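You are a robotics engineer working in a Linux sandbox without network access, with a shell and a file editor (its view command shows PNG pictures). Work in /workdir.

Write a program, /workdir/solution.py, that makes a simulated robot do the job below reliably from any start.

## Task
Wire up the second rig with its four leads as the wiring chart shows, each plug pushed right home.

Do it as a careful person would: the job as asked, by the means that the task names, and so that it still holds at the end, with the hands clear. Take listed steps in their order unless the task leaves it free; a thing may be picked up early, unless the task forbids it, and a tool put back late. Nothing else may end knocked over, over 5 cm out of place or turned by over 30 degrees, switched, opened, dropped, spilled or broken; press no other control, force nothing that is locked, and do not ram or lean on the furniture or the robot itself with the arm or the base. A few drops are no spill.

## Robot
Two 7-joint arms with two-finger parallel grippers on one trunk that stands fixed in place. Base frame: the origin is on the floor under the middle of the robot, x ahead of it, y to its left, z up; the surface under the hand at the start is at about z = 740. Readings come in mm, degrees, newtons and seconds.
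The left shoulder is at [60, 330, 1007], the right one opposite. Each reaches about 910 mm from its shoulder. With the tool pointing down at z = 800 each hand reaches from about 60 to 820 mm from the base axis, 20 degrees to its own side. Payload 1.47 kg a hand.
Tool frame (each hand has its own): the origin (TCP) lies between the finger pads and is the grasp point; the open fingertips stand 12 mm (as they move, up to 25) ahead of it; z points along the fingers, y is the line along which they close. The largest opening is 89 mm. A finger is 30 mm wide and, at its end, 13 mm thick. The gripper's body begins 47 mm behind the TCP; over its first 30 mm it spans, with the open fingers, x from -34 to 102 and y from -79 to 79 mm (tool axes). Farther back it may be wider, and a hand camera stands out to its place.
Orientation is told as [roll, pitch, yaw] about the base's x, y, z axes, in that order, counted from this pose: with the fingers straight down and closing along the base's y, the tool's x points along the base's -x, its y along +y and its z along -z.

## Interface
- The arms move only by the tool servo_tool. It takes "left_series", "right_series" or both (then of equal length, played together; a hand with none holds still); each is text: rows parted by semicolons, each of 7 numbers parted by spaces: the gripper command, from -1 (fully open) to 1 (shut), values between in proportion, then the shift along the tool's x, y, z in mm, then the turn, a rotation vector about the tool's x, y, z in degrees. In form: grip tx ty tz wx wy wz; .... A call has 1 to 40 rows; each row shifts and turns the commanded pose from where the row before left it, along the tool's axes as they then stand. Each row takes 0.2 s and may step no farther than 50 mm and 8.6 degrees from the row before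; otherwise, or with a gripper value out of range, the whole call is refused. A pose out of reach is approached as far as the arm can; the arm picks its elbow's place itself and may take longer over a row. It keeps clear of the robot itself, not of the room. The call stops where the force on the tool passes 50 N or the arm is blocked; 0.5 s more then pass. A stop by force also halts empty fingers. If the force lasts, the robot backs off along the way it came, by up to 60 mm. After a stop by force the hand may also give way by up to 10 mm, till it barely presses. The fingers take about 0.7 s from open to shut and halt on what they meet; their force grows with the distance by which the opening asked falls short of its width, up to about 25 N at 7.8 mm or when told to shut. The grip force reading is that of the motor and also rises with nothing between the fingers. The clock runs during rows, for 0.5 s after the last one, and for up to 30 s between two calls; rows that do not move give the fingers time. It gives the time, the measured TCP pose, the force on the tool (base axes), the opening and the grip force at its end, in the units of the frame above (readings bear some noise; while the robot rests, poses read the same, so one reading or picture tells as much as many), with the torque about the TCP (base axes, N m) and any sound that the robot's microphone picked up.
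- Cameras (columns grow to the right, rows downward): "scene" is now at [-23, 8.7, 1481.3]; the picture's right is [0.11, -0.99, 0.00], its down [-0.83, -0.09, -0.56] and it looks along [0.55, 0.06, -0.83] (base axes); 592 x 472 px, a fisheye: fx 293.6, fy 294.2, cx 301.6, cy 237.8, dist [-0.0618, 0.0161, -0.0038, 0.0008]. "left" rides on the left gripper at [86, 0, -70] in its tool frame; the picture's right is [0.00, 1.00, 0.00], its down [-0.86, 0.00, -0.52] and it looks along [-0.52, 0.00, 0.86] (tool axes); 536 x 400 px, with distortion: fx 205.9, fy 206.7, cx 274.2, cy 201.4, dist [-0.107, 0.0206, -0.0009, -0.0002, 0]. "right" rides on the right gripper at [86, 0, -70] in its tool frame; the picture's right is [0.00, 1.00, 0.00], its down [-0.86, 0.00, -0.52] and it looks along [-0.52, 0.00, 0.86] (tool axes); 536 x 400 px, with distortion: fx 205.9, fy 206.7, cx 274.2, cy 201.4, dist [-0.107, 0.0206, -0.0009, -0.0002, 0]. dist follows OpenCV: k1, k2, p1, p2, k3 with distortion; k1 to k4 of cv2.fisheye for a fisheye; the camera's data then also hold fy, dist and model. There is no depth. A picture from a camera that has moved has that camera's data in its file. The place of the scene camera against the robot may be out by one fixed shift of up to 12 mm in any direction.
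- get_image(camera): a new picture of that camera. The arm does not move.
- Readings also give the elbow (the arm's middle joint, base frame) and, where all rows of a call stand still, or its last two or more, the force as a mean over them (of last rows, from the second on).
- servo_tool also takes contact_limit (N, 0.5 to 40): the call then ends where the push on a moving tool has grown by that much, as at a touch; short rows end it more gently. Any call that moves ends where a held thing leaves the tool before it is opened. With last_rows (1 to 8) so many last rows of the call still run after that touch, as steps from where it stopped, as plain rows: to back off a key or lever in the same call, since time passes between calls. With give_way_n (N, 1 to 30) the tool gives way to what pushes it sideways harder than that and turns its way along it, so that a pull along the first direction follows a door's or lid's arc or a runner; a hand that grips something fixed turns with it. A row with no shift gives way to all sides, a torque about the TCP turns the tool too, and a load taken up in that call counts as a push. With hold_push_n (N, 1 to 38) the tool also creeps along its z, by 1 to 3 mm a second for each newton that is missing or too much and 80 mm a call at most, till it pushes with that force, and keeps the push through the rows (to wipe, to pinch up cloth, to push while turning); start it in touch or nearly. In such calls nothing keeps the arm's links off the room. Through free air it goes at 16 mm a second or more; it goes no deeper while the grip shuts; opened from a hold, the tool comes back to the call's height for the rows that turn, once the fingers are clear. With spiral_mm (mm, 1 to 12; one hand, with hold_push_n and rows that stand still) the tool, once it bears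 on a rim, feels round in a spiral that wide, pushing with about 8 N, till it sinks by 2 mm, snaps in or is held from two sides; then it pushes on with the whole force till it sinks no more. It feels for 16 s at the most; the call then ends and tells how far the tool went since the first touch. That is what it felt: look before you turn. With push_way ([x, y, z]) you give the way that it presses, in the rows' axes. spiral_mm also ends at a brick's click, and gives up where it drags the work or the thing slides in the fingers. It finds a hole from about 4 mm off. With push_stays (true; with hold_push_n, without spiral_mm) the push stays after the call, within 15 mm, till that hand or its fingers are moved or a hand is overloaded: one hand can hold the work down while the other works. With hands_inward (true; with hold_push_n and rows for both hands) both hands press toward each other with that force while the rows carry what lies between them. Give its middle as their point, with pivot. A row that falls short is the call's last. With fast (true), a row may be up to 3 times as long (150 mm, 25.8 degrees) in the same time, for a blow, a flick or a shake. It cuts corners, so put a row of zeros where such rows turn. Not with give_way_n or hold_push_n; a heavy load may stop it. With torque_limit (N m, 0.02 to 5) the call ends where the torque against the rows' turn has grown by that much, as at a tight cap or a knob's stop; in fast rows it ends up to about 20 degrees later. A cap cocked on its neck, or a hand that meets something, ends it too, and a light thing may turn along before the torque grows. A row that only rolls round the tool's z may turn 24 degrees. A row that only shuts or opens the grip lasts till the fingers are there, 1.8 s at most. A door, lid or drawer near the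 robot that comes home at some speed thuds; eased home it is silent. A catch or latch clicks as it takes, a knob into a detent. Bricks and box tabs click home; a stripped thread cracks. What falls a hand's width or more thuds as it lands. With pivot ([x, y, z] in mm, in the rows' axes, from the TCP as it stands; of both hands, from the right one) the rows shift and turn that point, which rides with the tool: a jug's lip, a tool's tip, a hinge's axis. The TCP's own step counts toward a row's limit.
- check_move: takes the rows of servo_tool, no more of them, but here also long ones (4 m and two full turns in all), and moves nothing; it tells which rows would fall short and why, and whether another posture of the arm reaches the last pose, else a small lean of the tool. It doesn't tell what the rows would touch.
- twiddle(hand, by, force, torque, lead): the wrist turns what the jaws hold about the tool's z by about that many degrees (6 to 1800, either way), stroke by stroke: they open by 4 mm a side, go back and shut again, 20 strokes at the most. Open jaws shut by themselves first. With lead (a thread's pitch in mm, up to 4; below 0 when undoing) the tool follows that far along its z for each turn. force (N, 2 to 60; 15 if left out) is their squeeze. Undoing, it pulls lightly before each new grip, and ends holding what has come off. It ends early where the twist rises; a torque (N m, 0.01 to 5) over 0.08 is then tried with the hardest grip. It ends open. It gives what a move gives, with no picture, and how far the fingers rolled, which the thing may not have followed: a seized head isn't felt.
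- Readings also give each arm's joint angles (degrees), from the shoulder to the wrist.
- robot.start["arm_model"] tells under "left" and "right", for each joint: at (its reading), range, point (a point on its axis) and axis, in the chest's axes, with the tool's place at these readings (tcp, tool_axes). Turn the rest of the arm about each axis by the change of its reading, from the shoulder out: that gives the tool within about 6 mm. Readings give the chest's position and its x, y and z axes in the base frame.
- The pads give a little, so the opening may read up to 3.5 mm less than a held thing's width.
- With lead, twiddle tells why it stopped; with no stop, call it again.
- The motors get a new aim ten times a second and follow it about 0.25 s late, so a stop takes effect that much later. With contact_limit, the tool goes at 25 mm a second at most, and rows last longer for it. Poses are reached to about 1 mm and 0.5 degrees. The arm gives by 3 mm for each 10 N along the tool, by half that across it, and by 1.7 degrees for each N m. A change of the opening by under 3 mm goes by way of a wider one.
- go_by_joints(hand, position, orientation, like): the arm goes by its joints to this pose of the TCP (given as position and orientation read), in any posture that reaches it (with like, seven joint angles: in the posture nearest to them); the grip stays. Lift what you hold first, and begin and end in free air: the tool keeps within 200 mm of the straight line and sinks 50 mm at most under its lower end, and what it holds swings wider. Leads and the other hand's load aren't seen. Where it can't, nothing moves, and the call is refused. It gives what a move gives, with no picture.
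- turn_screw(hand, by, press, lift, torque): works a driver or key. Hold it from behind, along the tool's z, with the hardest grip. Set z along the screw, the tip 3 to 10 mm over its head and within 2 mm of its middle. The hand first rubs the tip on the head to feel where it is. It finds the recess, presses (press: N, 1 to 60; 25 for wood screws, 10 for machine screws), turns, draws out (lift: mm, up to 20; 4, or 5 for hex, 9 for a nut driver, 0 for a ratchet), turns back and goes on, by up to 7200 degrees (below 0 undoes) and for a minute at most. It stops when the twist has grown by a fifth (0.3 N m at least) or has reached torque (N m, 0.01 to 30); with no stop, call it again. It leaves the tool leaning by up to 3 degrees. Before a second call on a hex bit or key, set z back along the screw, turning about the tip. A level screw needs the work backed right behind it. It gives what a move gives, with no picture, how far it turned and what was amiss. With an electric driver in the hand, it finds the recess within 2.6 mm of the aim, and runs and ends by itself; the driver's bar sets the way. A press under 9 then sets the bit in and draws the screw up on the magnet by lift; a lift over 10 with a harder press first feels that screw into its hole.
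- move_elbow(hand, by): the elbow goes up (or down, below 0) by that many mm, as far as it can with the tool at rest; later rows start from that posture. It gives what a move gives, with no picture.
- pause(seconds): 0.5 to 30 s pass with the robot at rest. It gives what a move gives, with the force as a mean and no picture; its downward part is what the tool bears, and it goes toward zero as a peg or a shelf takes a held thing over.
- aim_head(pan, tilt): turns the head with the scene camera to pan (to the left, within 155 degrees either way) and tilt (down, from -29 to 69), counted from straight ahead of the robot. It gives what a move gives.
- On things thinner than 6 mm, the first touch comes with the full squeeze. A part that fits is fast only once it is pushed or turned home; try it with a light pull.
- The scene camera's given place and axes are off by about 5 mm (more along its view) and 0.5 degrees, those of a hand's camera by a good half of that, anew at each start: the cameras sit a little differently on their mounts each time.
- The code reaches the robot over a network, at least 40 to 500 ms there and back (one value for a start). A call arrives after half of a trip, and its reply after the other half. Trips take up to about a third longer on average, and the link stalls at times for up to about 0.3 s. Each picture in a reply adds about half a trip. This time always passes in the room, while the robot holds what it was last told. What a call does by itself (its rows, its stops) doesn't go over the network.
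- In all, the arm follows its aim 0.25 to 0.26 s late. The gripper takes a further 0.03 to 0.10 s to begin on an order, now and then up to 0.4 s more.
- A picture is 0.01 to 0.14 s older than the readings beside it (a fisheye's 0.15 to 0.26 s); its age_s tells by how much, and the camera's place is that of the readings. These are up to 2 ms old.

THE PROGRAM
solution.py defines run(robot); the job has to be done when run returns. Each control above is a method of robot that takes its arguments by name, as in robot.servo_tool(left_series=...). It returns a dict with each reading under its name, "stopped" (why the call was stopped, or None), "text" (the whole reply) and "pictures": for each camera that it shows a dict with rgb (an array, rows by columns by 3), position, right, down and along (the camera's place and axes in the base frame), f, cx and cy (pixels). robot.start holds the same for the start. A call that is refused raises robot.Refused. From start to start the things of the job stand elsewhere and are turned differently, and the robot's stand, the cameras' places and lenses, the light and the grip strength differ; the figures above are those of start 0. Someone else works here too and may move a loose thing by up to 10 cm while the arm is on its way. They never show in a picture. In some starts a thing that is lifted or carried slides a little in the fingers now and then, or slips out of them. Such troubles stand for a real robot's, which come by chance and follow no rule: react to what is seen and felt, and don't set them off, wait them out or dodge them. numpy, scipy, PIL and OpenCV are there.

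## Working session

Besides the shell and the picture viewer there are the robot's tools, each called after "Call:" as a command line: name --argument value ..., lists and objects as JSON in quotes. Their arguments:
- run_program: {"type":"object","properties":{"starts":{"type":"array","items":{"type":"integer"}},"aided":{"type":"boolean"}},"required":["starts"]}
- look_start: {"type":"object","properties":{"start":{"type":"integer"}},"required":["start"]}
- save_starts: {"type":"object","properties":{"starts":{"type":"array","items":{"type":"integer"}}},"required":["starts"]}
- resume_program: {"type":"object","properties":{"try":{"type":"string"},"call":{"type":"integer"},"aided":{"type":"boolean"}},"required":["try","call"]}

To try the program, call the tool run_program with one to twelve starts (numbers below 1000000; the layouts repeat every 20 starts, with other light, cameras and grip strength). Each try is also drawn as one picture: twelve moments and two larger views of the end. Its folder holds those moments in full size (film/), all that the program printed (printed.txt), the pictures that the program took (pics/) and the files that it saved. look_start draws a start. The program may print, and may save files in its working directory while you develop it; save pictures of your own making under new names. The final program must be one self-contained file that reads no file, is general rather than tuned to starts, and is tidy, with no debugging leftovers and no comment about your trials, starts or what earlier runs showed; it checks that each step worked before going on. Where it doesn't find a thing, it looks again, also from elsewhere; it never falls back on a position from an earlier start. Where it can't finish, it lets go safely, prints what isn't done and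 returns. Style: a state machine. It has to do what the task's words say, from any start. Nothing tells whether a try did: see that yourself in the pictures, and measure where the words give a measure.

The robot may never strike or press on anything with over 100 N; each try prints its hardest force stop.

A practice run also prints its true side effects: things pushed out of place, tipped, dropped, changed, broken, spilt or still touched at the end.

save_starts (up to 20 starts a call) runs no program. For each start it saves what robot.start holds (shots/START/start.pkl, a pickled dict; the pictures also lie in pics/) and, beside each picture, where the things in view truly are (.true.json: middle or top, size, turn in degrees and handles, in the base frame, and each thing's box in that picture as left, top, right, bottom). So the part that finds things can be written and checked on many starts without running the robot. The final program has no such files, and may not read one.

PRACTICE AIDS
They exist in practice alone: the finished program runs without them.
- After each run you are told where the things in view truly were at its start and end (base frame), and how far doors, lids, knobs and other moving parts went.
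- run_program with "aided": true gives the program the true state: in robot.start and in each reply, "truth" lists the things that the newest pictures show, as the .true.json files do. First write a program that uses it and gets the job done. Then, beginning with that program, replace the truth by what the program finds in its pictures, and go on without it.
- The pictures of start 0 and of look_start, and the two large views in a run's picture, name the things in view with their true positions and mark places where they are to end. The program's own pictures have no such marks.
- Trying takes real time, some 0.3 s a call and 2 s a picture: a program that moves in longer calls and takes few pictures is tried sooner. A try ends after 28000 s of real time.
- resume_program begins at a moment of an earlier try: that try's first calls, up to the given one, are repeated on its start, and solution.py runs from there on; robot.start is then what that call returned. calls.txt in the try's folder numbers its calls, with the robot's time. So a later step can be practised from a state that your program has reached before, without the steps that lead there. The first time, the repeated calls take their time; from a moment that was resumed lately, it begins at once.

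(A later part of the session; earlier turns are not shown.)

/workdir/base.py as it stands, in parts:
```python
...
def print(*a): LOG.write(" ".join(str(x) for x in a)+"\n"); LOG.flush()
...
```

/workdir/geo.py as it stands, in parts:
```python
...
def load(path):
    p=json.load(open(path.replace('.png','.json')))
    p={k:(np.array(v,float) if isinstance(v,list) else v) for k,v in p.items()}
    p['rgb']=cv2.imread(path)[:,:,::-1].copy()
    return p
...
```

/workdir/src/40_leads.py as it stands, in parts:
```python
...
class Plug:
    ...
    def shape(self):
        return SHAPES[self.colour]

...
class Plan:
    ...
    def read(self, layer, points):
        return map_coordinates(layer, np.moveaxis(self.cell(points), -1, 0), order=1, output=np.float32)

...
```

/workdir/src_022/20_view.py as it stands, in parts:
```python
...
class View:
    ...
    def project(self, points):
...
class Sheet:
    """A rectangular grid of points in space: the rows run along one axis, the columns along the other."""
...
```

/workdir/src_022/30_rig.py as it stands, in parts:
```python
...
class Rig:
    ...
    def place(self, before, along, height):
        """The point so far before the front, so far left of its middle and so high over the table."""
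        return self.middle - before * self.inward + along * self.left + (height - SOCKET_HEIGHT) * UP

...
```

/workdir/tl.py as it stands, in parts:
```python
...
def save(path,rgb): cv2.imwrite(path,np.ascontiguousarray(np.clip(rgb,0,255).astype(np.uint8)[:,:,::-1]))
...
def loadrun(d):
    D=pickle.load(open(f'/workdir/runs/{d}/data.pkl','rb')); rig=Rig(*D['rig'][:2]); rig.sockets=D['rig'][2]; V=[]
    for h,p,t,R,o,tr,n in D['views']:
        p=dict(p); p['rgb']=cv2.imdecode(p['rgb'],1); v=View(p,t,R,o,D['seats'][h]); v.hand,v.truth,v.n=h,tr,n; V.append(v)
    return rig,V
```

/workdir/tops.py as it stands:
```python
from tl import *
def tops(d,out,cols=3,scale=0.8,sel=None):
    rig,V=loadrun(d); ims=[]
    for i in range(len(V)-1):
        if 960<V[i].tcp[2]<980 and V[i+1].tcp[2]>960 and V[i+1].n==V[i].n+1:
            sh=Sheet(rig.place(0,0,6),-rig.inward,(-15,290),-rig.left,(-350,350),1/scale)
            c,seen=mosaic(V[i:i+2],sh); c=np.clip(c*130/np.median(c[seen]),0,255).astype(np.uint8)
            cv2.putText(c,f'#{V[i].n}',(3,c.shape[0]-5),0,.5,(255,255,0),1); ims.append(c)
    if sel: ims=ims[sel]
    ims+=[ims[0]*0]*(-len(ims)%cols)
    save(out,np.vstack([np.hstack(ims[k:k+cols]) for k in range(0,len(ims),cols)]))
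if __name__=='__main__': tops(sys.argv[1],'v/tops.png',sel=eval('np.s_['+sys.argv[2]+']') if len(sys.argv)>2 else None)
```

Call:
run_program --starts '[112,113,114,115,116,117,118,119,121,126,130,131]' --aided true

```text
start 112: the program ran to its end; ended at 679 s after 310 calls; force stops 0; side effects: none; picture: runs/025_start112/film.png
truly, at the start (base frame, mm): red lead middle [412.0, 165.0, 743.0]; red plug middle [524.0, 160.0, 746.0], turned -108.0 degrees; red plug middle [505.0, 103.0, 746.0], turned -108.0 degrees; blue lead middle [305.0, 96.0, 742.0]; blue plug middle [398.0, 158.0, 745.0], turned -72.0 degrees; blue plug middle [416.0, 101.0, 745.0], turned -72.0 degrees; yellow lead middle [376.0, -318.0, 743.0]; yellow plug middle [476.0, -263.0, 746.0], turned -76.0 degrees; yellow plug middle [490.0, -322.0, 746.0], turned -76.0 degrees; white lead middle [322.0, -115.0, 742.0]; white plug middle [408.0, -44.0, 745.0], turned -66.0 degrees; white plug middle [433.0, -99.0, 745.0], turned -66.0 degrees
truly, at the end (base frame, mm): red lead middle [452.0, 200.0, 753.0]; red plug middle [559.0, 240.0, 766.0], turned -90.0 degrees; red plug middle [559.0, 161.0, 766.0], turned -90.0 degrees; blue lead middle [452.0, 65.0, 753.0]; blue plug middle [558.0, 105.0, 766.0], turned -90.0 degrees; blue plug middle [558.0, 31.0, 766.0], turned -90.0 degrees; yellow lead middle [467.0, -165.0, 754.0]; yellow plug middle [561.0, -65.0, 766.0], turned -90.0 degrees; yellow plug middle [561.0, -197.0, 766.0], turned -90.0 degrees; white lead middle [460.0, -193.0, 754.0]; white plug middle [559.0, -113.0, 766.0], turned -90.0 degrees; white plug middle [559.0, -288.0, 766.0], turned -90.0 degrees; servo carton middle [365.0,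 430.0, 750.0], turned -93.0 degrees; camera carton middle [445.0, 430.0, 748.0], turned -90.0 degrees; thick disc middle [402.0, -532.0, 746.0], turned -30.0 degrees; bearing carton middle [525.0, 430.0, 748.0], turned -86.0 degrees
truly, parts that move: brown mailer right inner wall turns from 90 (shut) to 0 (open) degrees: -0 at the start, -0 to -0 on the way, -0 at the end
All four leads are plugged in.

start 113: the program ran to its end; ended at 740 s after 352 calls; force stops 0; side effects: none; picture: runs/025_start113/film.png
truly, at the start (base frame, mm): red lead middle [339.0, 44.0, 743.0]; red plug middle [434.0, 83.0, 746.0], turned -85.0 degrees; red plug middle [457.0, 31.0, 746.0], turned -88.0 degrees; blue lead middle [362.0, 132.0, 742.0]; blue plug middle [449.0, 205.0, 745.0], turned -65.0 degrees; blue plug middle [472.0, 149.0, 745.0], turned -67.0 degrees; yellow lead middle [302.0, -118.0, 743.0]; yellow plug middle [410.0, -154.0, 746.0], turned -124.0 degrees; yellow plug middle [377.0, -204.0, 746.0], turned -124.0 degrees; white lead middle [406.0, -127.0, 745.0]; white plug middle [508.0, -83.0, 745.0], turned -84.0 degrees; white plug middle [514.0, -143.0, 745.0], turned -84.0 degrees; wiring chart middle [764.0, 123.0, 864.0], turned -91.0 degrees; camera carton middle [445.0, 430.0, 748.0], turned -90.0 degrees; servo carton middle [365.0, 430.0, 750.0], turned -93.0 degrees; bearing carton middle [525.0, 430.0, 748.0], turned -86.0 degrees
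truly, at the end (base frame, mm): red lead middle [452.0, 203.0, 753.0]; red plug middle [559.0, 240.0, 766.0], turned -90.0 degrees; red plug middle [559.0, 161.0, 766.0], turned -90.0 degrees; blue lead middle [452.0, 71.0, 753.0]; blue plug middle [558.0, 105.0, 766.0], turned -90.0 degrees; blue plug middle [558.0, 31.0, 766.0], turned -90.0 degrees; yellow lead middle [455.0, -133.0, 753.0]; yellow plug middle [561.0, -65.0, 766.0], turned -90.0 degrees; yellow plug middle [561.0, -197.0, 766.0], turned -90.0 degrees; white lead middle [472.0, -170.0, 756.0]; white plug middle [559.0, -113.0, 766.0], turned -90.0 degrees; white plug middle [559.0, -288.0, 766.0], turned -90.0 degrees; servo carton middle [365.0, 430.0, 750.0], turned -93.0 degrees; camera carton middle [445.0, 430.0, 748.0], turned -90.0 degrees; thick disc middle [402.0, -532.0, 746.0], turned -30.0 degrees; bearing carton middle [525.0, 430.0, 748.0], turned -86.0 degrees
truly, parts that move: brown mailer right inner wall turns from 90 (shut) to 0 (open) degrees: -0 at the start, -0 to -0 on the way, -0 at the end; brown mailer right wall top turns from 90 (shut) to 0 (open) degrees: -0 at the start, -0 to -0 on the way, -0 at the end; brown mailer right outer wall turns from 90 (shut) to 0 (open) degrees: -0 at the start, -0 to -0 on the way, -0 at the end
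All four leads are plugged in.

start 114: the program ran to its end; ended at 937 s after 422 calls; force stops 0; side effects: none; picture: runs/025_start114/film.png
truly, at the start (base frame, mm): red lead middle [375.0, 35.0, 744.0]; red plug middle [460.0, 114.0, 746.0], turned -63.0 degrees; red plug middle [482.0, 56.0, 746.0], turned -61.0 degrees; blue lead middle [291.0, 191.0, 738.0]; blue plug middle [402.0, 208.0, 745.0], turned -97.0 degrees; blue plug middle [395.0, 149.0, 745.0], turned -97.0 degrees; yellow lead middle [366.0, -67.0, 747.0]; yellow plug middle [469.0, -108.0, 746.0], turned -129.0 degrees; yellow plug middle [439.0, -158.0, 746.0], turned -126.0 degrees; white lead middle [388.0, -64.0, 742.0]; white plug middle [474.0, 9.0, 745.0], turned -67.0 degrees; white plug middle [499.0, -46.0, 745.0], turned -65.0 degrees; servo carton middle [415.0, 480.0, 750.0], turned -93.0 degrees; camera carton middle [495.0, 480.0, 748.0], turned -90.0 degrees; bearing carton middle [575.0, 480.0, 748.0], turned -86.0 degrees; wiring chart middle [815.0, 141.0, 864.0], turned -90.0 degrees
truly, at the end (base frame, mm): red lead middle [506.0, 262.0, 751.0]; red plug middle [609.0, 290.0, 766.0], turned -90.0 degrees; red plug middle [609.0, 211.0, 766.0], turned -90.0 degrees; blue lead middle [504.0, 134.0, 755.0]; blue plug middle [608.0, 155.0, 766.0], turned -90.0 degrees; blue plug middle [608.0, 81.0, 766.0], turned -90.0 degrees; yellow lead middle [574.0, -72.0, 758.0]; yellow plug middle [611.0, -15.0, 766.0], turned -90.0 degrees; yellow plug middle [611.0, -147.0, 766.0], turned -89.0 degrees; white lead middle [511.0, -145.0, 749.0]; white plug middle [608.0, -63.0, 766.0], turned -90.0 degrees; white plug middle [609.0, -238.0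, 766.0], turned -90.0 degrees; servo carton middle [415.0, 480.0, 750.0], turned -93.0 degrees; camera carton middle [495.0, 480.0, 748.0], turned -90.0 degrees; thick disc middle [452.0, -482.0, 746.0], turned -30.0 degrees; bearing carton middle [575.0, 480.0, 748.0], turned -86.0 degrees
truly, parts that move: brown mailer right inner wall turns from 90 (shut) to 0 (open) degrees: -0 at the start, -0 to -0 on the way, -0 at the end; brown mailer right outer wall turns from 90 (shut) to 0 (open) degrees: -0 at the start, -0 to -0 on the way, -0 at the end
Setback: a move was stopped: stopped in row 15 (right hand): the force on the tool changed by as much as was asked; the commanded pose now lies on the row's line, as far along as the tool got.
All four leads are plugged in.

start 115: the program ran to its end; ended at 670 s after 331 calls; force stops 0; side effects: none; picture: runs/025_start115/film.png
truly, at the start (base frame, mm): red lead middle [374.0, -17.0, 743.0]; red plug middle [478.0, 25.0, 746.0], turned -81.0 degrees; red plug middle [484.0, -32.0, 746.0], turned -86.0 degrees; blue lead middle [311.0, 135.0, 741.0]; blue plug middle [418.0, 167.0, 745.0], turned -89.0 degrees; blue plug middle [419.0, 107.0, 745.0], turned -89.0 degrees; yellow lead middle [415.0, -237.0, 743.0]; yellow plug middle [528.0, -250.0, 746.0], turned -112.0 degrees; yellow plug middle [505.0, -306.0, 746.0], turned -112.0 degrees; white lead middle [462.0, -97.0, 742.0]; white plug middle [573.0, -109.0, 745.0], turned -113.0 degrees; white plug middle [551.0, -165.0, 745.0], turned -112.0 degrees; servo carton middle [415.0, 430.0, 750.0], turned -93.0 degrees; camera carton middle [495.0, 430.0, 748.0], turned -90.0 degrees; bearing carton middle [575.0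, 430.0, 748.0], turned -86.0 degrees; wiring chart middle [808.0, 114.0, 864.0], turned -84.0 degrees
truly, at the end (base frame, mm): red lead middle [504.0, 210.0, 751.0]; red plug middle [609.0, 240.0, 766.0], turned -90.0 degrees; red plug middle [609.0, 161.0, 766.0], turned -90.0 degrees; blue lead middle [572.0, 114.0, 762.0]; blue plug middle [608.0, 105.0, 766.0], turned 90.0 degrees; blue plug middle [608.0, 31.0, 766.0], turned -90.0 degrees; yellow lead middle [507.0, -145.0, 753.0]; yellow plug middle [611.0, -65.0, 766.0], turned -90.0 degrees; yellow plug middle [611.0, -197.0, 766.0], turned -90.0 degrees; white lead middle [513.0, -183.0, 753.0]; white plug middle [609.0, -112.0, 766.0], turned -90.0 degrees; white plug middle [609.0, -288.0, 766.0], turned -90.0 degrees; servo carton middle [415.0, 430.0, 750.0], turned -93.0 degrees; camera carton middle [495.0, 430.0, 748.0], turned -90.0 degrees; thick disc middle [452.0, -532.0, 746.0], turned -30.0 degrees; bearing carton middle [575.0, 430.0, 748.0], turned -86.0 degrees
truly, parts that move: brown mailer right inner wall turns from 90 (shut) to 0 (open) degrees: -0 at the start, -0 to -0 on the way, -0 at the end; brown mailer right wall top turns from 90 (shut) to 0 (open) degrees: -0 at the start, -0 to -0 on the way, -0 at the end
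All four leads are plugged in.

start 116: the program ran to its end; ended at 979 s after 426 calls; force stops 0; side effects: none; picture: runs/025_start116/film.png
truly, at the start (base frame, mm): red lead middle [429.0, 61.0, 743.0]; red plug middle [532.0, 21.0, 746.0], turned -123.0 degrees; red plug middle [498.0, -27.0, 746.0], turned -128.0 degrees; blue lead middle [453.0, 160.0, 743.0]; blue plug middle [540.0, 231.0, 745.0], turned -64.0 degrees; blue plug middle [563.0, 176.0, 745.0], turned -67.0 degrees; yellow lead middle [447.0, -250.0, 743.0]; yellow plug middle [559.0, -225.0, 746.0], turned -93.0 degrees; yellow plug middle [556.0, -285.0, 746.0], turned -93.0 degrees; white lead middle [408.0, -146.0, 742.0]; white plug middle [500.0, -83.0, 745.0], turned -71.0 degrees; white plug middle [520.0, -139.0, 745.0], turned -71.0 degrees; camera carton middle [495.0, 430.0, 748.0], turned -90.0 degrees; servo carton middle [415.0, 430.0, 750.0], turned -93.0 degrees; bearing carton middle [575.0, 430.0, 748.0], turned -86.0 degrees; wiring chart middle [796.0, 125.0, 864.0], turned -90.0 degrees
truly, at the end (base frame, mm): red lead middle [502.0, 203.0, 752.0]; red plug middle [609.0, 240.0, 766.0], turned -90.0 degrees; red plug middle [609.0, 161.0, 766.0], turned -90.0 degrees; blue lead middle [502.0, 70.0, 754.0]; blue plug middle [608.0, 105.0, 766.0], turned -90.0 degrees; blue plug middle [608.0, 31.0, 766.0], turned -90.0 degrees; yellow lead middle [507.0, -142.0, 755.0]; yellow plug middle [611.0, -65.0, 766.0], turned -90.0 degrees; yellow plug middle [611.0, -197.0, 766.0], turned -90.0 degrees; white lead middle [525.0, -176.0, 757.0]; white plug middle [608.0, -113.0, 766.0], turned -90.0 degrees; white plug middle [609.0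, -288.0, 766.0], turned -90.0 degrees; servo carton middle [415.0, 430.0, 750.0], turned -93.0 degrees; camera carton middle [495.0, 430.0, 748.0], turned -90.0 degrees; thick disc middle [452.0, -532.0, 746.0], turned -30.0 degrees; bearing carton middle [575.0, 430.0, 748.0], turned -86.0 degrees
truly, parts that move: brown mailer right inner wall turns from 90 (shut) to 0 (open) degrees: -0 at the start, -0 to -0 on the way, -0 at the end
All four leads are plugged in.

start 117: the program ran to its end; ended at 969 s after 430 calls; force stops 0; side effects: none; picture: runs/025_start117/film.png
truly, at the start (base frame, mm): red lead middle [334.0, 3.0, 743.0]; red plug middle [444.0, 25.0, 746.0], turned -95.0 degrees; red plug middle [439.0, -35.0, 746.0], turned -95.0 degrees; blue lead middle [321.0, 117.0, 742.0]; blue plug middle [420.0, 170.0, 745.0], turned -78.0 degrees; blue plug middle [433.0, 112.0, 745.0], turned -78.0 degrees; yellow lead middle [405.0, -291.0, 743.0]; yellow plug middle [491.0, -216.0, 746.0], turned -64.0 degrees; yellow plug middle [517.0, -270.0, 746.0], turned -64.0 degrees; white lead middle [353.0, -91.0, 742.0]; white plug middle [463.0, -108.0, 745.0], turned -114.0 degrees; white plug middle [439.0, -163.0, 745.0], turned -114.0 degrees
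truly, at the end (base frame, mm): red lead middle [452.0, 203.0, 752.0]; red plug middle [559.0, 240.0, 766.0], turned -90.0 degrees; red plug middle [559.0, 161.0, 766.0], turned -90.0 degrees; blue lead middle [452.0, 68.0, 753.0]; blue plug middle [558.0, 105.0, 766.0], turned -90.0 degrees; blue plug middle [558.0, 31.0, 766.0], turned -90.0 degrees; yellow lead middle [462.0, -145.0, 753.0]; yellow plug middle [561.0, -65.0, 766.0], turned -90.0 degrees; yellow plug middle [561.0, -197.0, 766.0], turned -90.0 degrees; white lead middle [463.0, -188.0, 757.0]; white plug middle [559.0, -113.0, 766.0], turned -90.0 degrees; white plug middle [558.0, -287.0, 766.0], turned -91.0 degrees; servo carton middle [365.0, 430.0, 750.0], turned -93.0 degrees; camera carton middle [445.0, 430.0, 748.0], turned -90.0 degrees; thick disc middle [402.0, -532.0, 746.0], turned -30.0 degrees; bearing carton middle [525.0, 430.0, 748.0], turned -86.0 degrees
truly, parts that move: brown mailer right inner wall turns from 90 (shut) to 0 (open) degrees: -0 at the start, -0 to -0 on the way, -0 at the end
Setback: a move was stopped: stopped in row 8 (right hand): the force on the tool changed by as much as was asked; the commanded pose now lies on the row's line, as far along as the tool got.
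Setback: a move was stopped: stopped in row 11 (right hand): the force on the tool changed by as much as was asked; the commanded pose now lies on the row's line, as far along as the tool got.
All four leads are plugged in.

start 118: the program ran to its end; ended at 604 s after 308 calls; force stops 0; side effects: none; picture: runs/025_start118/film.png
truly, at the start (base frame, mm): red lead middle [401.0, 38.0, 743.0]; red plug middle [501.0, 87.0, 746.0], turned -79.0 degrees; red plug middle [512.0, 29.0, 746.0], turned -79.0 degrees; blue lead middle [362.0, 183.0, 742.0]; blue plug middle [473.0, 196.0, 745.0], turned -99.0 degrees; blue plug middle [464.0, 136.0, 745.0], turned -99.0 degrees; yellow lead middle [329.0, -215.0, 743.0]; yellow plug middle [442.0, -198.0, 746.0], turned -97.0 degrees; yellow plug middle [435.0, -258.0, 746.0], turned -97.0 degrees; white lead middle [365.0, -144.0, 742.0]; white plug middle [467.0, -98.0, 745.0], turned -81.0 degrees; white plug middle [476.0, -158.0, 745.0], turned -81.0 degrees; wiring chart middle [764.0, 89.0, 864.0], turned -87.0 degrees; camera carton middle [445.0, 430.0, 748.0], turned -90.0 degrees; servo carton middle [365.0, 430.0, 750.0], turned -93.0 degrees; bearing carton middle [525.0, 430.0, 748.0], turned -86.0 degrees
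truly, at the end (base frame, mm): red lead middle [460.0, 170.0, 753.0]; red plug middle [559.0, 240.0, 766.0], turned -90.0 degrees; red plug middle [559.0, 161.0, 766.0], turned -90.0 degrees; blue lead middle [453.0, 77.0, 753.0]; blue plug middle [558.0, 105.0, 766.0], turned -90.0 degrees; blue plug middle [558.0, 31.0, 766.0], turned -90.0 degrees; yellow lead middle [455.0, -134.0, 753.0]; yellow plug middle [561.0, -65.0, 766.0], turned -90.0 degrees; yellow plug middle [561.0, -197.0, 766.0], turned -90.0 degrees; white lead middle [471.0, -171.0, 755.0]; white plug middle [559.0, -113.0, 766.0], turned -90.0 degrees; white plug middle [559.0, -288.0, 766.0], turned -90.0 degrees; servo carton middle [365.0, 430.0, 750.0], turned -93.0 degrees; camera carton middle [445.0, 430.0, 748.0], turned -90.0 degrees; thick disc middle [402.0, -532.0, 746.0], turned -30.0 degrees; bearing carton middle [525.0, 430.0, 748.0], turned -86.0 degrees
truly, parts that move: brown mailer right inner wall turns from 90 (shut) to 0 (open) degrees: -0 at the start, -0 to -0 on the way, -0 at the end; brown mailer right wall top turns from 90 (shut) to 0 (open) degrees: -0 at the start, -0 to -0 on the way, -0 at the end
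All four leads are plugged in.

start 119: the program ran to its end; ended at 659 s after 332 calls; force stops 0; side effects: none; picture: runs/025_start119/film.png
truly, at the start (base frame, mm): red lead middle [413.0, 185.0, 743.0]; red plug middle [524.0, 197.0, 746.0], turned -99.0 degrees; red plug middle [514.0, 138.0, 746.0], turned -99.0 degrees; blue lead middle [390.0, 267.0, 742.0]; blue plug middle [497.0, 301.0, 745.0], turned -88.0 degrees; blue plug middle [498.0, 241.0, 745.0], turned -88.0 degrees; yellow lead middle [370.0, -120.0, 743.0]; yellow plug middle [477.0, -80.0, 746.0], turned -85.0 degrees; yellow plug middle [483.0, -140.0, 746.0], turned -85.0 degrees; white lead middle [401.0, 69.0, 742.0]; white plug middle [512.0, 53.0, 745.0], turned -114.0 degrees; white plug middle [487.0, -2.0, 745.0], turned -114.0 degrees; servo carton middle [415.0, 530.0, 750.0], turned -93.0 degrees; camera carton middle [495.0, 530.0, 748.0], turned -90.0 degrees
truly, at the end (base frame, mm): red lead middle [510.0, 271.0, 754.0]; red plug middle [609.0, 340.0, 766.0], turned -90.0 degrees; red plug middle [609.0, 261.0, 766.0], turned -90.0 degrees; blue lead middle [503.0, 178.0, 754.0]; blue plug middle [608.0, 205.0, 766.0], turned -90.0 degrees; blue plug middle [608.0, 131.0, 766.0], turned -90.0 degrees; yellow lead middle [512.0, -58.0, 753.0]; yellow plug middle [611.0, 35.0, 766.0], turned -90.0 degrees; yellow plug middle [611.0, -97.0, 766.0], turned -90.0 degrees; white lead middle [511.0, -89.0, 754.0]; white plug middle [609.0, -13.0, 766.0], turned -90.0 degrees; white plug middle [609.0, -187.0, 766.0], turned -90.0 degrees; servo carton middle [415.0, 530.0, 750.0], turned -93.0 degrees; camera carton middle [495.0, 530.0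, 748.0], turned -90.0 degrees; thick disc middle [452.0, -432.0, 746.0], turned -30.0 degrees; bearing carton middle [575.0, 530.0, 748.0], turned -86.0 degrees
truly, parts that move: brown mailer right inner wall turns from 90 (shut) to 0 (open) degrees: -0 at the start, -0 to -0 on the way, -0 at the end; brown mailer right outer wall turns from 90 (shut) to 0 (open) degrees: -0 at the start, -0 to -0 on the way, -0 at the end
All four leads are plugged in.

start 121: the program ran to its end; ended at 844 s after 416 calls; force stops 0; side effects: none; picture: runs/025_start121/film.png
truly, at the start (base frame, mm): red lead middle [317.0, 158.0, 743.0]; red plug middle [427.0, 175.0, 746.0], turned -96.0 degrees; red plug middle [421.0, 116.0, 746.0], turned -96.0 degrees; blue lead middle [423.0, 269.0, 742.0]; blue plug middle [530.0, 303.0, 745.0], turned -88.0 degrees; blue plug middle [532.0, 243.0, 745.0], turned -88.0 degrees; yellow lead middle [364.0, -61.0, 743.0]; yellow plug middle [477.0, -78.0, 746.0], turned -114.0 degrees; yellow plug middle [453.0, -133.0, 746.0], turned -114.0 degrees; white lead middle [420.0, 84.0, 743.0]; white plug middle [523.0, 46.0, 745.0], turned -125.0 degrees; white plug middle [489.0, -3.0, 745.0], turned -125.0 degrees; servo carton middle [365.0, 530.0, 750.0], turned -93.0 degrees; thick disc middle [492.0, -432.0, 746.0], turned -70.0 degrees; camera carton middle [445.0, 530.0, 748.0], turned -90.0 degrees; thick disc middle [402.0, -432.0, 746.0], turned -30.0 degrees
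truly, at the end (base frame, mm): red lead middle [491.0, 335.0, 750.0]; red plug middle [559.0, 340.0, 766.0], turned -90.0 degrees; red plug middle [559.0, 261.0, 766.0], turned -90.0 degrees; blue lead middle [495.0, 231.0, 757.0]; blue plug middle [558.0, 205.0, 766.0], turned -90.0 degrees; blue plug middle [558.0, 131.0, 766.0], turned -90.0 degrees; yellow lead middle [456.0, -42.0, 753.0]; yellow plug middle [561.0, 35.0, 766.0], turned -90.0 degrees; yellow plug middle [561.0, -97.0, 766.0], turned -90.0 degrees; white lead middle [465.0, -76.0, 753.0]; white plug middle [559.0, -12.0, 766.0], turned -90.0 degrees; white plug middle [558.0, -187.0, 766.0], turned -91.0 degrees; servo carton middle [365.0, 530.0, 750.0], turned -93.0 degrees; camera carton middle [445.0, 530.0, 748.0], turned -90.0 degrees; thick disc middle [402.0, -432.0, 746.0], turned -30.0 degrees; bearing carton middle [525.0, 530.0, 748.0], turned -86.0 degrees
truly, parts that move: brown mailer right inner wall turns from 90 (shut) to 0 (open) degrees: -0 at the start, -0 to -0 on the way, -0 at the end
Setback: a move was stopped: stopped in row 10 (right hand): the force on the tool changed by as much as was asked; the commanded pose now lies on the row's line, as far along as the tool got.
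All four leads are plugged in.

start 126: the program ran to its end; ended at 538 s after 268 calls; force stops 0; side effects: none; picture: runs/025_start126/film.png
truly, at the start (base frame, mm): red lead middle [395.0, 51.0, 743.0]; red plug middle [489.0, 112.0, 746.0], turned -73.0 degrees; red plug middle [507.0, 55.0, 746.0], turned -73.0 degrees; blue lead middle [396.0, 187.0, 742.0]; blue plug middle [482.0, 259.0, 745.0], turned -65.0 degrees; blue plug middle [507.0, 205.0, 745.0], turned -65.0 degrees; yellow lead middle [303.0, -149.0, 742.0]; yellow plug middle [406.0, -100.0, 746.0], turned -80.0 degrees; yellow plug middle [417.0, -159.0, 746.0], turned -80.0 degrees; white lead middle [375.0, -43.0, 742.0]; white plug middle [486.0, -30.0, 745.0], turned -99.0 degrees; white plug middle [477.0, -89.0, 745.0], turned -99.0 degrees; camera carton middle [445.0, 430.0, 748.0], turned -90.0 degrees; servo carton middle [365.0, 430.0, 750.0], turned -93.0 degrees; bearing carton middle [525.0, 430.0, 748.0], turned -86.0 degrees; wiring chart middle [763.0, 97.0, 864.0], turned -90.0 degrees
truly, at the end (base frame, mm): red lead middle [477.0, 150.0, 754.0]; red plug middle [559.0, 240.0, 766.0], turned -90.0 degrees; red plug middle [559.0, 161.0, 766.0], turned -90.0 degrees; blue lead middle [458.0, 95.0, 754.0]; blue plug middle [558.0, 105.0, 766.0], turned -90.0 degrees; blue plug middle [558.0, 31.0, 766.0], turned -90.0 degrees; yellow lead middle [455.0, -135.0, 752.0]; yellow plug middle [561.0, -65.0, 766.0], turned -90.0 degrees; yellow plug middle [561.0, -197.0, 766.0], turned -90.0 degrees; white lead middle [459.0, -199.0, 754.0]; white plug middle [558.0, -113.0, 766.0], turned -90.0 degrees; white plug middle [559.0, -288.0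, 766.0], turned -90.0 degrees; servo carton middle [365.0, 430.0, 750.0], turned -93.0 degrees; camera carton middle [445.0, 430.0, 748.0], turned -90.0 degrees; thick disc middle [402.0, -532.0, 746.0], turned -30.0 degrees; bearing carton middle [525.0, 430.0, 748.0], turned -86.0 degrees
truly, parts that move: brown mailer right inner wall turns from 90 (shut) to 0 (open) degrees: -0 at the start, -0 to -0 on the way, -0 at the end; brown mailer right outer wall turns from 90 (shut) to 0 (open) degrees: -0 at the start, -0 to -0 on the way, -0 at the end
All four leads are plugged in.

start 130: the program ran to its end; ended at 785 s after 367 calls; force stops 0; side effects: none; picture: runs/025_start130/film.png
truly, at the start (base frame, mm): red lead middle [379.0, 86.0, 743.0]; red plug middle [497.0, 83.0, 746.0], turned -128.0 degrees; red plug middle [460.0, 36.0, 746.0], turned -128.0 degrees; blue lead middle [263.0, 141.0, 741.0]; blue plug middle [369.0, 177.0, 745.0], turned -87.0 degrees; blue plug middle [372.0, 118.0, 745.0], turned -87.0 degrees; yellow lead middle [378.0, -254.0, 743.0]; yellow plug middle [491.0, -240.0, 746.0], turned -98.0 degrees; yellow plug middle [483.0, -299.0, 746.0], turned -98.0 degrees; white lead middle [349.0, -68.0, 742.0]; white plug middle [461.0, -73.0, 745.0], turned -109.0 degrees; white plug middle [442.0, -130.0, 745.0], turned -109.0 degrees; camera carton middle [445.0, 430.0, 748.0], turned -90.0 degrees; wiring chart middle [753.0, 115.0, 864.0], turned -89.0 degrees; servo carton middle [365.0, 430.0, 750.0], turned -93.0 degrees; bearing carton middle [525.0, 430.0, 748.0], turned -86.0 degrees
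truly, at the end (base frame, mm): red lead middle [462.0, 167.0, 753.0]; red plug middle [559.0, 240.0, 766.0], turned -90.0 degrees; red plug middle [559.0, 161.0, 766.0], turned -90.0 degrees; blue lead middle [460.0, 61.0, 753.0]; blue plug middle [558.0, 31.0, 766.0], turned -90.0 degrees; blue plug middle [558.0, 105.0, 766.0], turned -90.0 degrees; yellow lead middle [461.0, -156.0, 752.0]; yellow plug middle [561.0, -65.0, 766.0], turned -90.0 degrees; yellow plug middle [561.0, -197.0, 766.0], turned -90.0 degrees; white lead middle [461.0, -189.0, 754.0]; white plug middle [559.0, -113.0, 766.0], turned -90.0 degrees; white plug middle [559.0, -288.0, 766.0], turned -90.0 degrees; servo carton middle [365.0, 430.0, 750.0], turned -93.0 degrees; camera carton middle [445.0, 430.0, 748.0], turned -90.0 degrees; thick disc middle [402.0, -532.0, 746.0], turned -30.0 degrees; bearing carton middle [525.0, 430.0, 748.0], turned -86.0 degrees
truly, parts that move: brown mailer right inner wall turns from 90 (shut) to 0 (open) degrees: -0 at the start, -0 to -0 on the way, -0 at the end
All four leads are plugged in.

start 131: the program ran to its end; ended at 1007 s after 466 calls; force stops 0; side effects: none; picture: runs/025_start131/film.png
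truly, at the start (base frame, mm): red lead middle [344.0, 113.0, 743.0]; red plug middle [450.0, 86.0, 746.0], turned -117.0 degrees; red plug middle [426.0, 34.0, 746.0], turned -120.0 degrees; blue lead middle [396.0, 160.0, 743.0]; blue plug middle [502.0, 196.0, 745.0], turned -87.0 degrees; blue plug middle [506.0, 136.0, 745.0], turned -89.0 degrees; yellow lead middle [353.0, -212.0, 743.0]; yellow plug middle [462.0, -241.0, 746.0], turned -120.0 degrees; yellow plug middle [433.0, -293.0, 746.0], turned -118.0 degrees; white lead middle [343.0, -157.0, 743.0]; white plug middle [435.0, -95.0, 745.0], turned -70.0 degrees; white plug middle [455.0, -151.0, 745.0], turned -72.0 degrees; camera carton middle [445.0, 430.0, 748.0], turned -90.0 degrees; servo carton middle [365.0, 430.0, 750.0], turned -93.0 degrees; bearing carton middle [525.0, 430.0, 748.0], turned -86.0 degrees; thick disc middle [402.0, -532.0, 746.0], turned -30.0 degrees
truly, at the end (base frame, mm): red lead middle [483.0, 229.0, 751.0]; red plug middle [559.0, 240.0, 766.0], turned -90.0 degrees; red plug middle [559.0, 161.0, 766.0], turned -90.0 degrees; blue lead middle [491.0, 129.0, 759.0]; blue plug middle [558.0, 105.0, 766.0], turned -90.0 degrees; blue plug middle [558.0, 31.0, 766.0], turned -90.0 degrees; yellow lead middle [465.0, -132.0, 753.0]; yellow plug middle [561.0, -65.0, 766.0], turned 90.0 degrees; yellow plug middle [561.0, -197.0, 766.0], turned 90.0 degrees; white lead middle [479.0, -175.0, 753.0]; white plug middle [559.0, -113.0, 766.0], turned -90.0 degrees; white plug middle [559.0, -288.0, 766.0], turned -90.0 degrees; servo carton middle [365.0, 430.0, 750.0], turned -93.0 degrees; camera carton middle [445.0, 430.0, 748.0], turned -90.0 degrees; thick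 disc middle [402.0, -532.0, 746.0], turned -30.0 degrees; thick disc middle [492.0, -532.0, 746.0], turned -70.0 degrees
truly, parts that move: brown mailer right inner wall turns from 90 (shut) to 0 (open) degrees: -0 at the start, -0 to -0 on the way, -0 at the end; brown mailer right wall top turns from 90 (shut) to 0 (open) degrees: -0 at the start, -0 to -0 on the way, -0 at the end; brown mailer right outer wall turns from 90 (shut) to 0 (open) degrees: -0 at the start, -0 to -0 on the way, -0 at the end
All four leads are plugged in.
```

```bash
cd /workdir && cat > mv.py <<'E'
import sys,re
for d in sys.argv[1:]:
    L=open(f'runs/{d}/log.txt').read().splitlines(); last=''; print('==',d); pic=0
    for l in L:
        m=re.search(r'#(\d+)',l)
        if m: pic=m.group(1)
        if l.startswith('  try'): last=re.sub(r' cost\S+| tool\S+','',l[6:])
        elif l in('CARRY','SHIFT'): print(pic,l[0],last)
        elif l in('REGRIP',) or 'SETBACK' in l: print(pic,l[:50])
E
python3 mv.py 025_start115 025_start114; python3 - <<'E'
from tops import *
tops('025_start115','v/a.png',cols=4,scale=.6); tops('025_start114','v/b.png',cols=4,scale=.6)
cv2.imwrite('v/tops.png',np.vstack([cv2.imread('v/a.png'),cv2.imread('v/b.png')]))
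E
```

```text
== 025_start115
48 S right computer KEYS yellow[527 -251]-22°s0.93 grip[527 -251] w12 c0.00 yellow[542 -221]-22°s1.00
69 C right camera OUT white[552 -166]-22°s0.98 grip[544 -163] w17 c0.00 
96 S left driver DATA blue[419 167]1°s0.91 grip[419 167] w17 c0.00 blue[464 122]1°s1.00
117 C left supply OUT red[480 25]9°s0.91 grip[472 24] w12 c0.00 
144 C right computer CAM white[575 -115]22°s0.98 grip[568 -118] w17 c0.00 
171 C right computer KEYS yellow[542 -220]-20°s0.94 grip[534 -218] w12 c0.00 
198 C right keypad OUT yellow[510 -309]-51°s0.92 grip[505 -303] w12 c0.00 
225 C left computer ARM blue[421 106]9°s0.92 grip[406 103] w17 c0.68 
254 S right driver POWER red[487 -18]-81°s0.83 grip[489 -32] w12 c0.30 red[502 -48]-0°s1.00
275 C left driver POWER red[509 -63]-25°s0.90 grip[502 -60] w12 c0.00 
302 C left driver DATA blue[398 271]153°s0.75 grip[405 267] w17 c0.00 
== 025_start114
48 C left supply OUT red[462 115]27°s0.91 grip[455 112] w12 c0.00 
75 C right camera OUT white[500 -44]8°s0.97 grip[493 -45] w17 c0.00 
102 C right keypad OUT yellow[479 -179]-87°s0.93 grip[479 -164] w12 c0.84 
129 C left computer ARM blue[396 149]-7°s0.94 grip[389 150] w17 c0.00 
156 C left driver DATA blue[415 217]78°s0.94 grip[413 209] w17 c0.00 
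185 S right driver POWER red[538 -22]-55°s0.90 grip[546 -34] w12 c0.23 red[553 23]0°s1.00
206 S right computer KEYS yellow[478 -95]-120°s0.79 grip[485 -83] w12 c0.33 yellow[493 -155]-120°s1.00
227 S right computer CAM white[486 12]71°s0.99 grip[459 -69] w3.5 c1.06 white[436 -95]59°s1.00
253 S right computer KEYS yellow[484 -156]-109°s0.98 grip[499 -114] w3.5 c1.28 yellow[504 -138]-152°s1.00
274 S right driver POWER red[541 -35]-75°s0.92 grip[535 -15] w12 c0.35 red[406 -35]0°s1.00
275   SETBACK a move was stopped: stopped in row 15 (r
297 C left computer CAM white[485 15]73°s0.99 grip[483 8] w17 c0.00 
325 C left driver POWER red[442 -31]-62°s0.88 grip[439 -24] w12 c0.00 
352 C right computer KEYS yellow[503 -139]-152°s0.78 grip[510 -135] w12 c0.00 
381 REGRIP
392 REGRIP
```

View /workdir/v/tops.png

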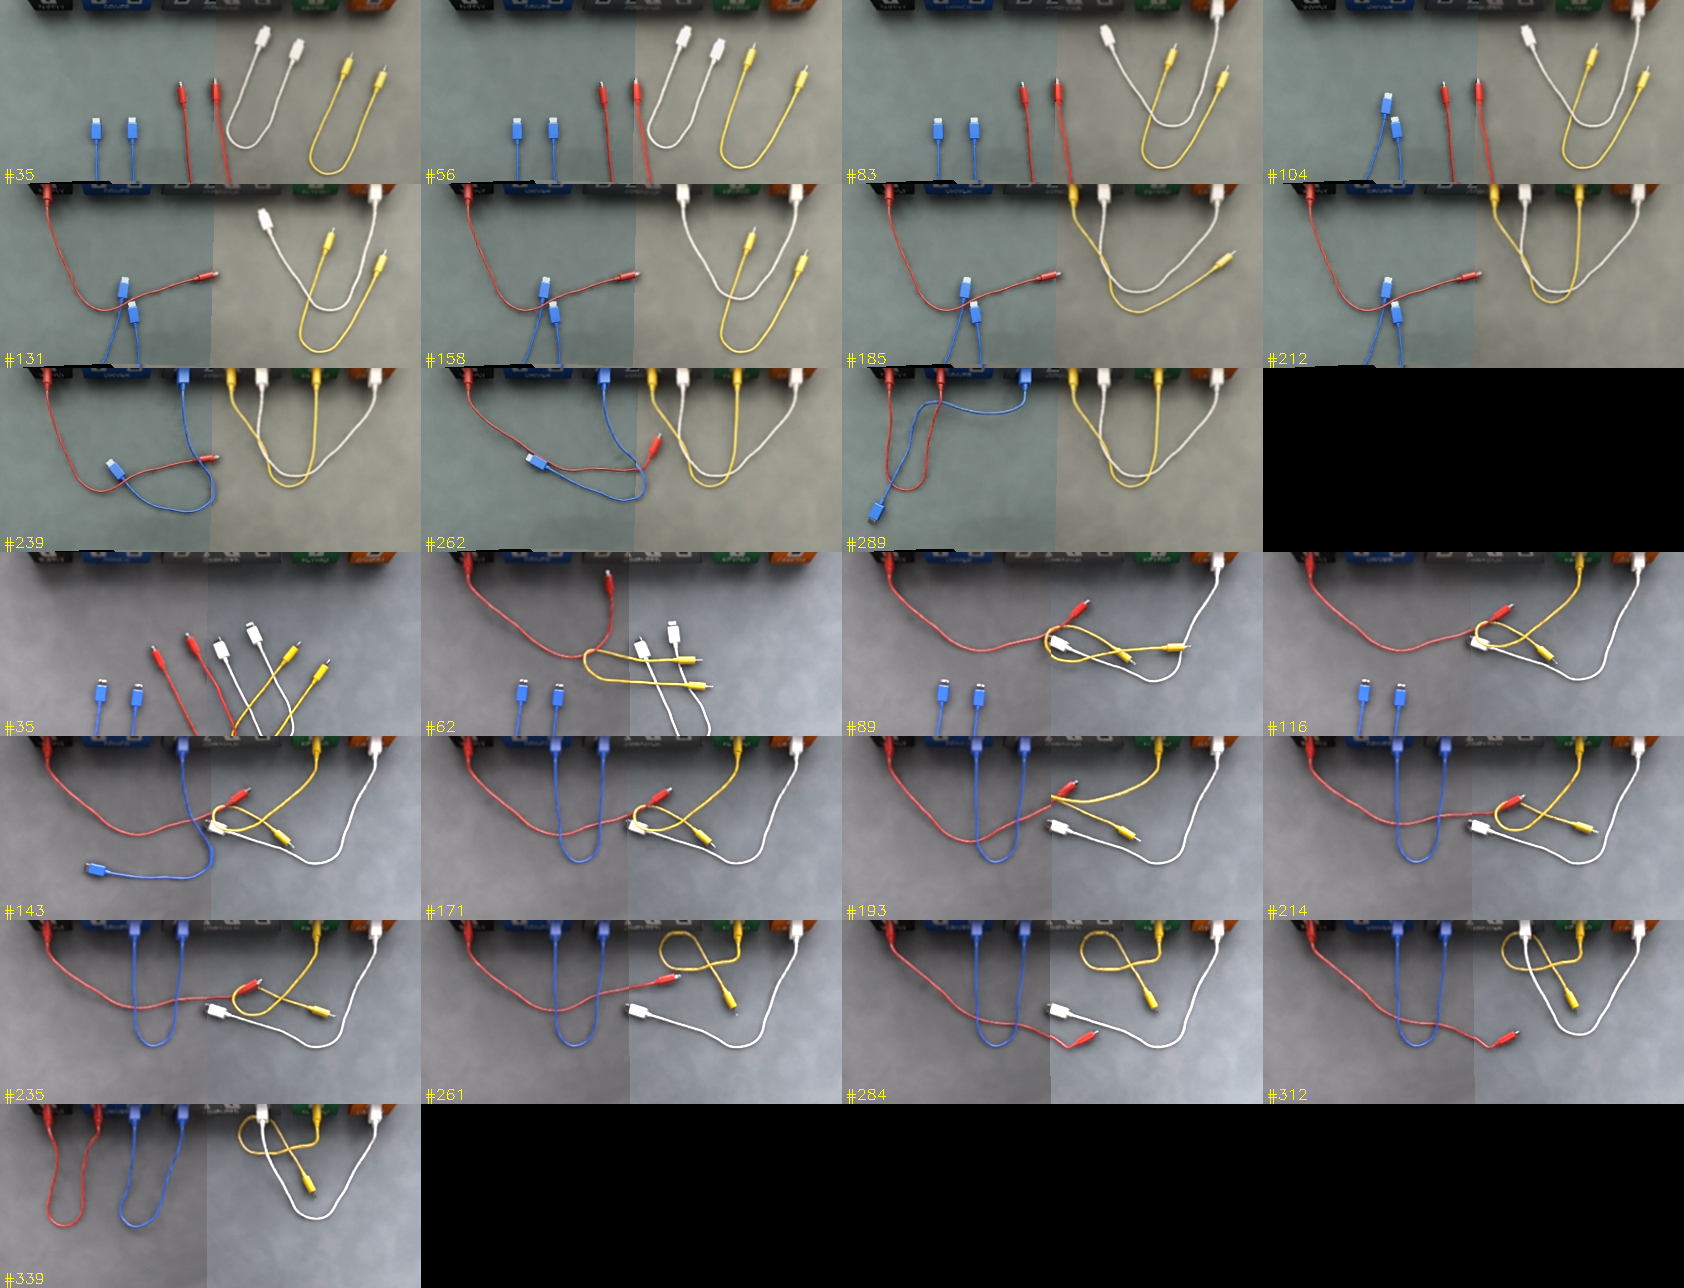

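```bash
cd /workdir && python3 - <<'E'
from tl import *
import glob
ims=[]
for d in ['023_start100','023_start103','023_start108','023_start109','023_start110','023_start111','025_start113','025_start114','025_start115','025_start116','025_start118','025_start126']:
    rig,V=loadrun(d)
    best=None
    for v in V[:14]:
        for t in v.truth or []:
            if t['name']=='wiring chart':
                c=np.array(t['centre']); dd=np.linalg.norm(c-v.eye)
                px=v.project(c)
                if 60<px[0]<476 and 30<px[1]<370 and (best is None or dd<best[0]): best=(dd,v,t)
    fs=sorted(glob.glob(f'runs/{d}/film/*'))
    if best is None: print(d,'none'); continue
    print(d,best[2]['centre'],best[2].get('size'),round(best[0]))
    v,t=best[1:]
    sh=Sheet(t['centre'],[-0.26,0,-0.966],(-125,125),[0,-1,0],(-170,170),.8)
    px=v.project(sh.points).astype(np.float32)
    ims.append(cv2.remap(v.rgb,px[...,0],px[...,1],cv2.INTER_CUBIC))
ims+=[ims[0]*0]*(-len(ims)%4)
save('v/a.png',np.vstack([np.hstack(ims[i:i+4]) for i in range(0,len(ims),4)]))
im=cv2.imread('start0/pics/000_scene.png'); print(im.shape)
E
```

```text
023_start100 [761.0, 84.0, 864.0] [400.0, 163.0, 248.0] 308
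023_start103 [748.0, 106.0, 864.0] [400.0, 163.0, 248.0] 301
023_start108 [807.0, 117.0, 864.0] [400.0, 163.0, 248.0] 296
023_start109 [747.0, 203.0, 864.0] [400.0, 163.0, 248.0] 299
023_start110 [753.0, 115.0, 864.0] [400.0, 163.0, 248.0] 308
023_start111 [763.0, 57.0, 864.0] [400.0, 163.0, 248.0] 313
025_start113 [764.0, 123.0, 864.0] [400.0, 163.0, 248.0] 321
025_start114 [815.0, 141.0, 864.0] [400.0, 163.0, 248.0] 316
025_start115 [808.0, 114.0, 864.0] [400.0, 163.0, 248.0] 315
025_start116 [796.0, 125.0, 864.0] [400.0, 163.0, 248.0] 288
025_start118 [764.0, 89.0, 864.0] [400.0, 163.0, 248.0] 317
025_start126 [763.0, 97.0, 864.0] [400.0, 163.0, 248.0] 313
(472, 592, 3)
```

View /workdir/v/a.png

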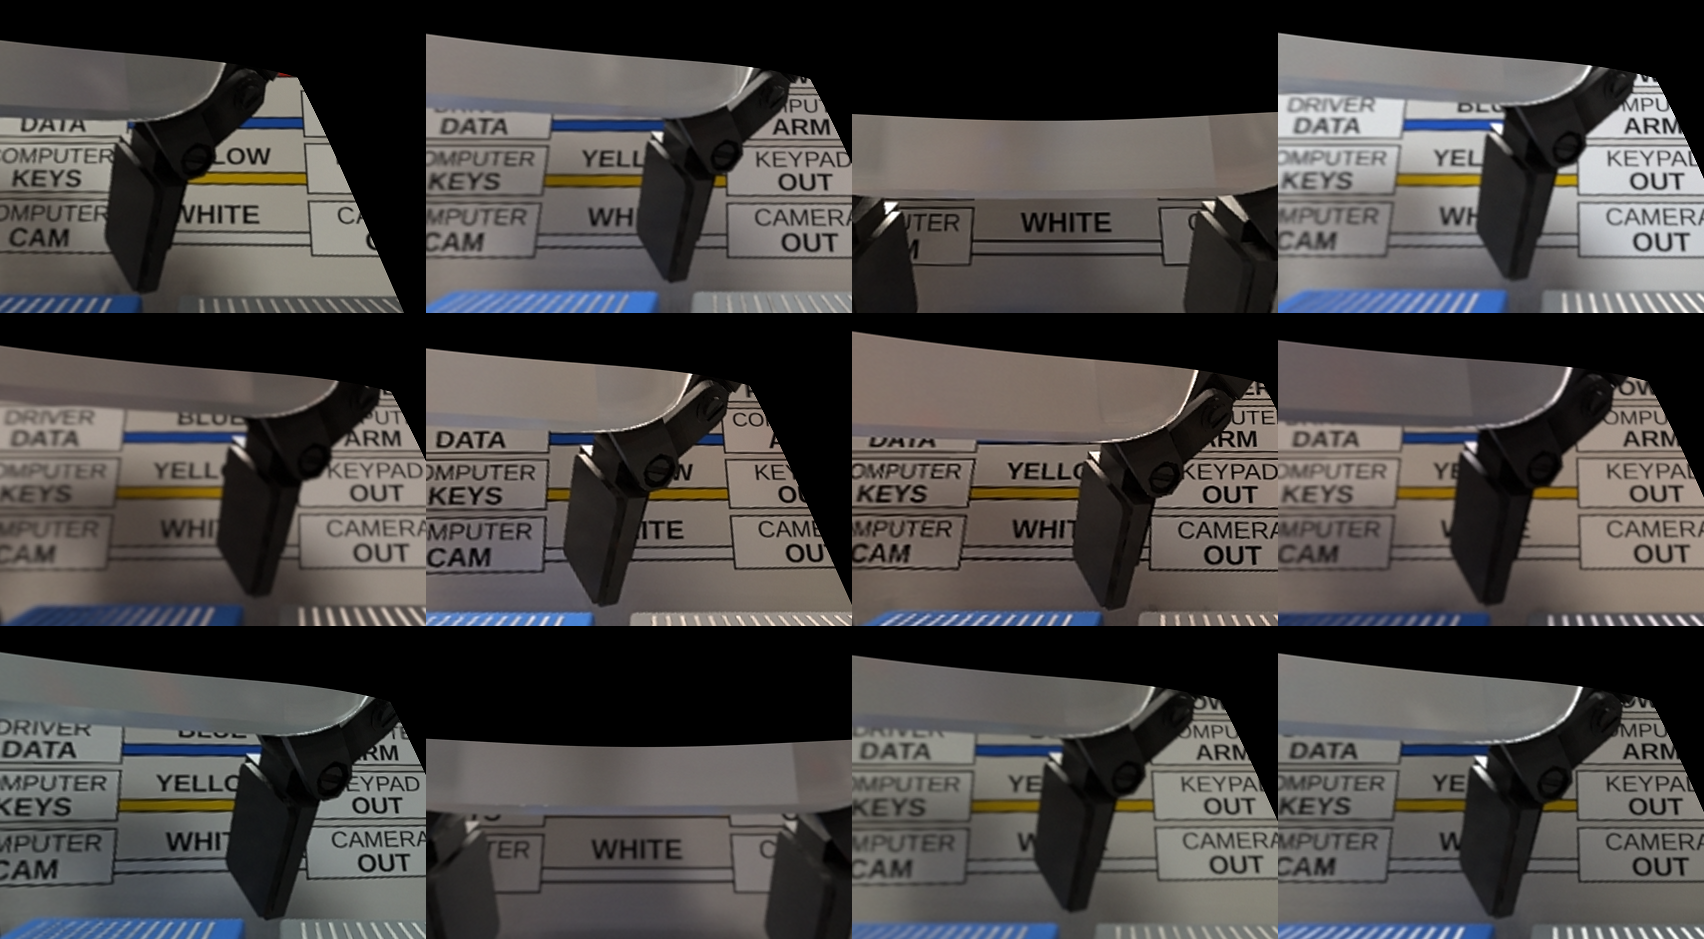

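```bash
cd /workdir && ls runs/025_start112/pics | head -5; python3 - <<'E'
from tl import *
import glob
ims=[]
for n in range(100,120):
    d=glob.glob(f'runs/02[35]_start{n}')[0]
    p=json.load(open(glob.glob(d+'/pics/000_scene.json')[0]))
    rig,V=loadrun(d[5:])
    ts=[t for v in V for t in v.truth or [] if t['name']=='wiring chart']
    c=ts[0]['centre'] if ts else rig.place(-185,100,124)
    im=cv2.imread(sorted(glob.glob(d+'/film/*'))[-1])[:,:,::-1]
    sh=Sheet(c,[-0.26,0,-0.966],(-135,125),[0,-1,0],(-215,215),1.3)
    loc=(sh.points-p['position'])@np.array([p['right'],p['down'],p['along']]).T
    K=np.array([[p['f'],0,p['cx']],[0,p['fy'],p['cy']],[0,0,1]])
    px=cv2.fisheye.projectPoints(loc.reshape(-1,1,3),np.zeros(3),np.zeros(3),K,np.array(p['dist']))[0].reshape(loc.shape[:2]+(2,)).astype(np.float32)
    o=cv2.remap(np.ascontiguousarray(im),px[...,0],px[...,1],cv2.INTER_LANCZOS4).astype(float)
    ims.append(o*200/np.percentile(o,80))
save('v/a.png',np.vstack([np.hstack(ims[i:i+5]) for i in range(0,len(ims),5)]))
E
```

```text
000_left.json
000_left.png
000_right.json
000_right.png
000_scene.json
```

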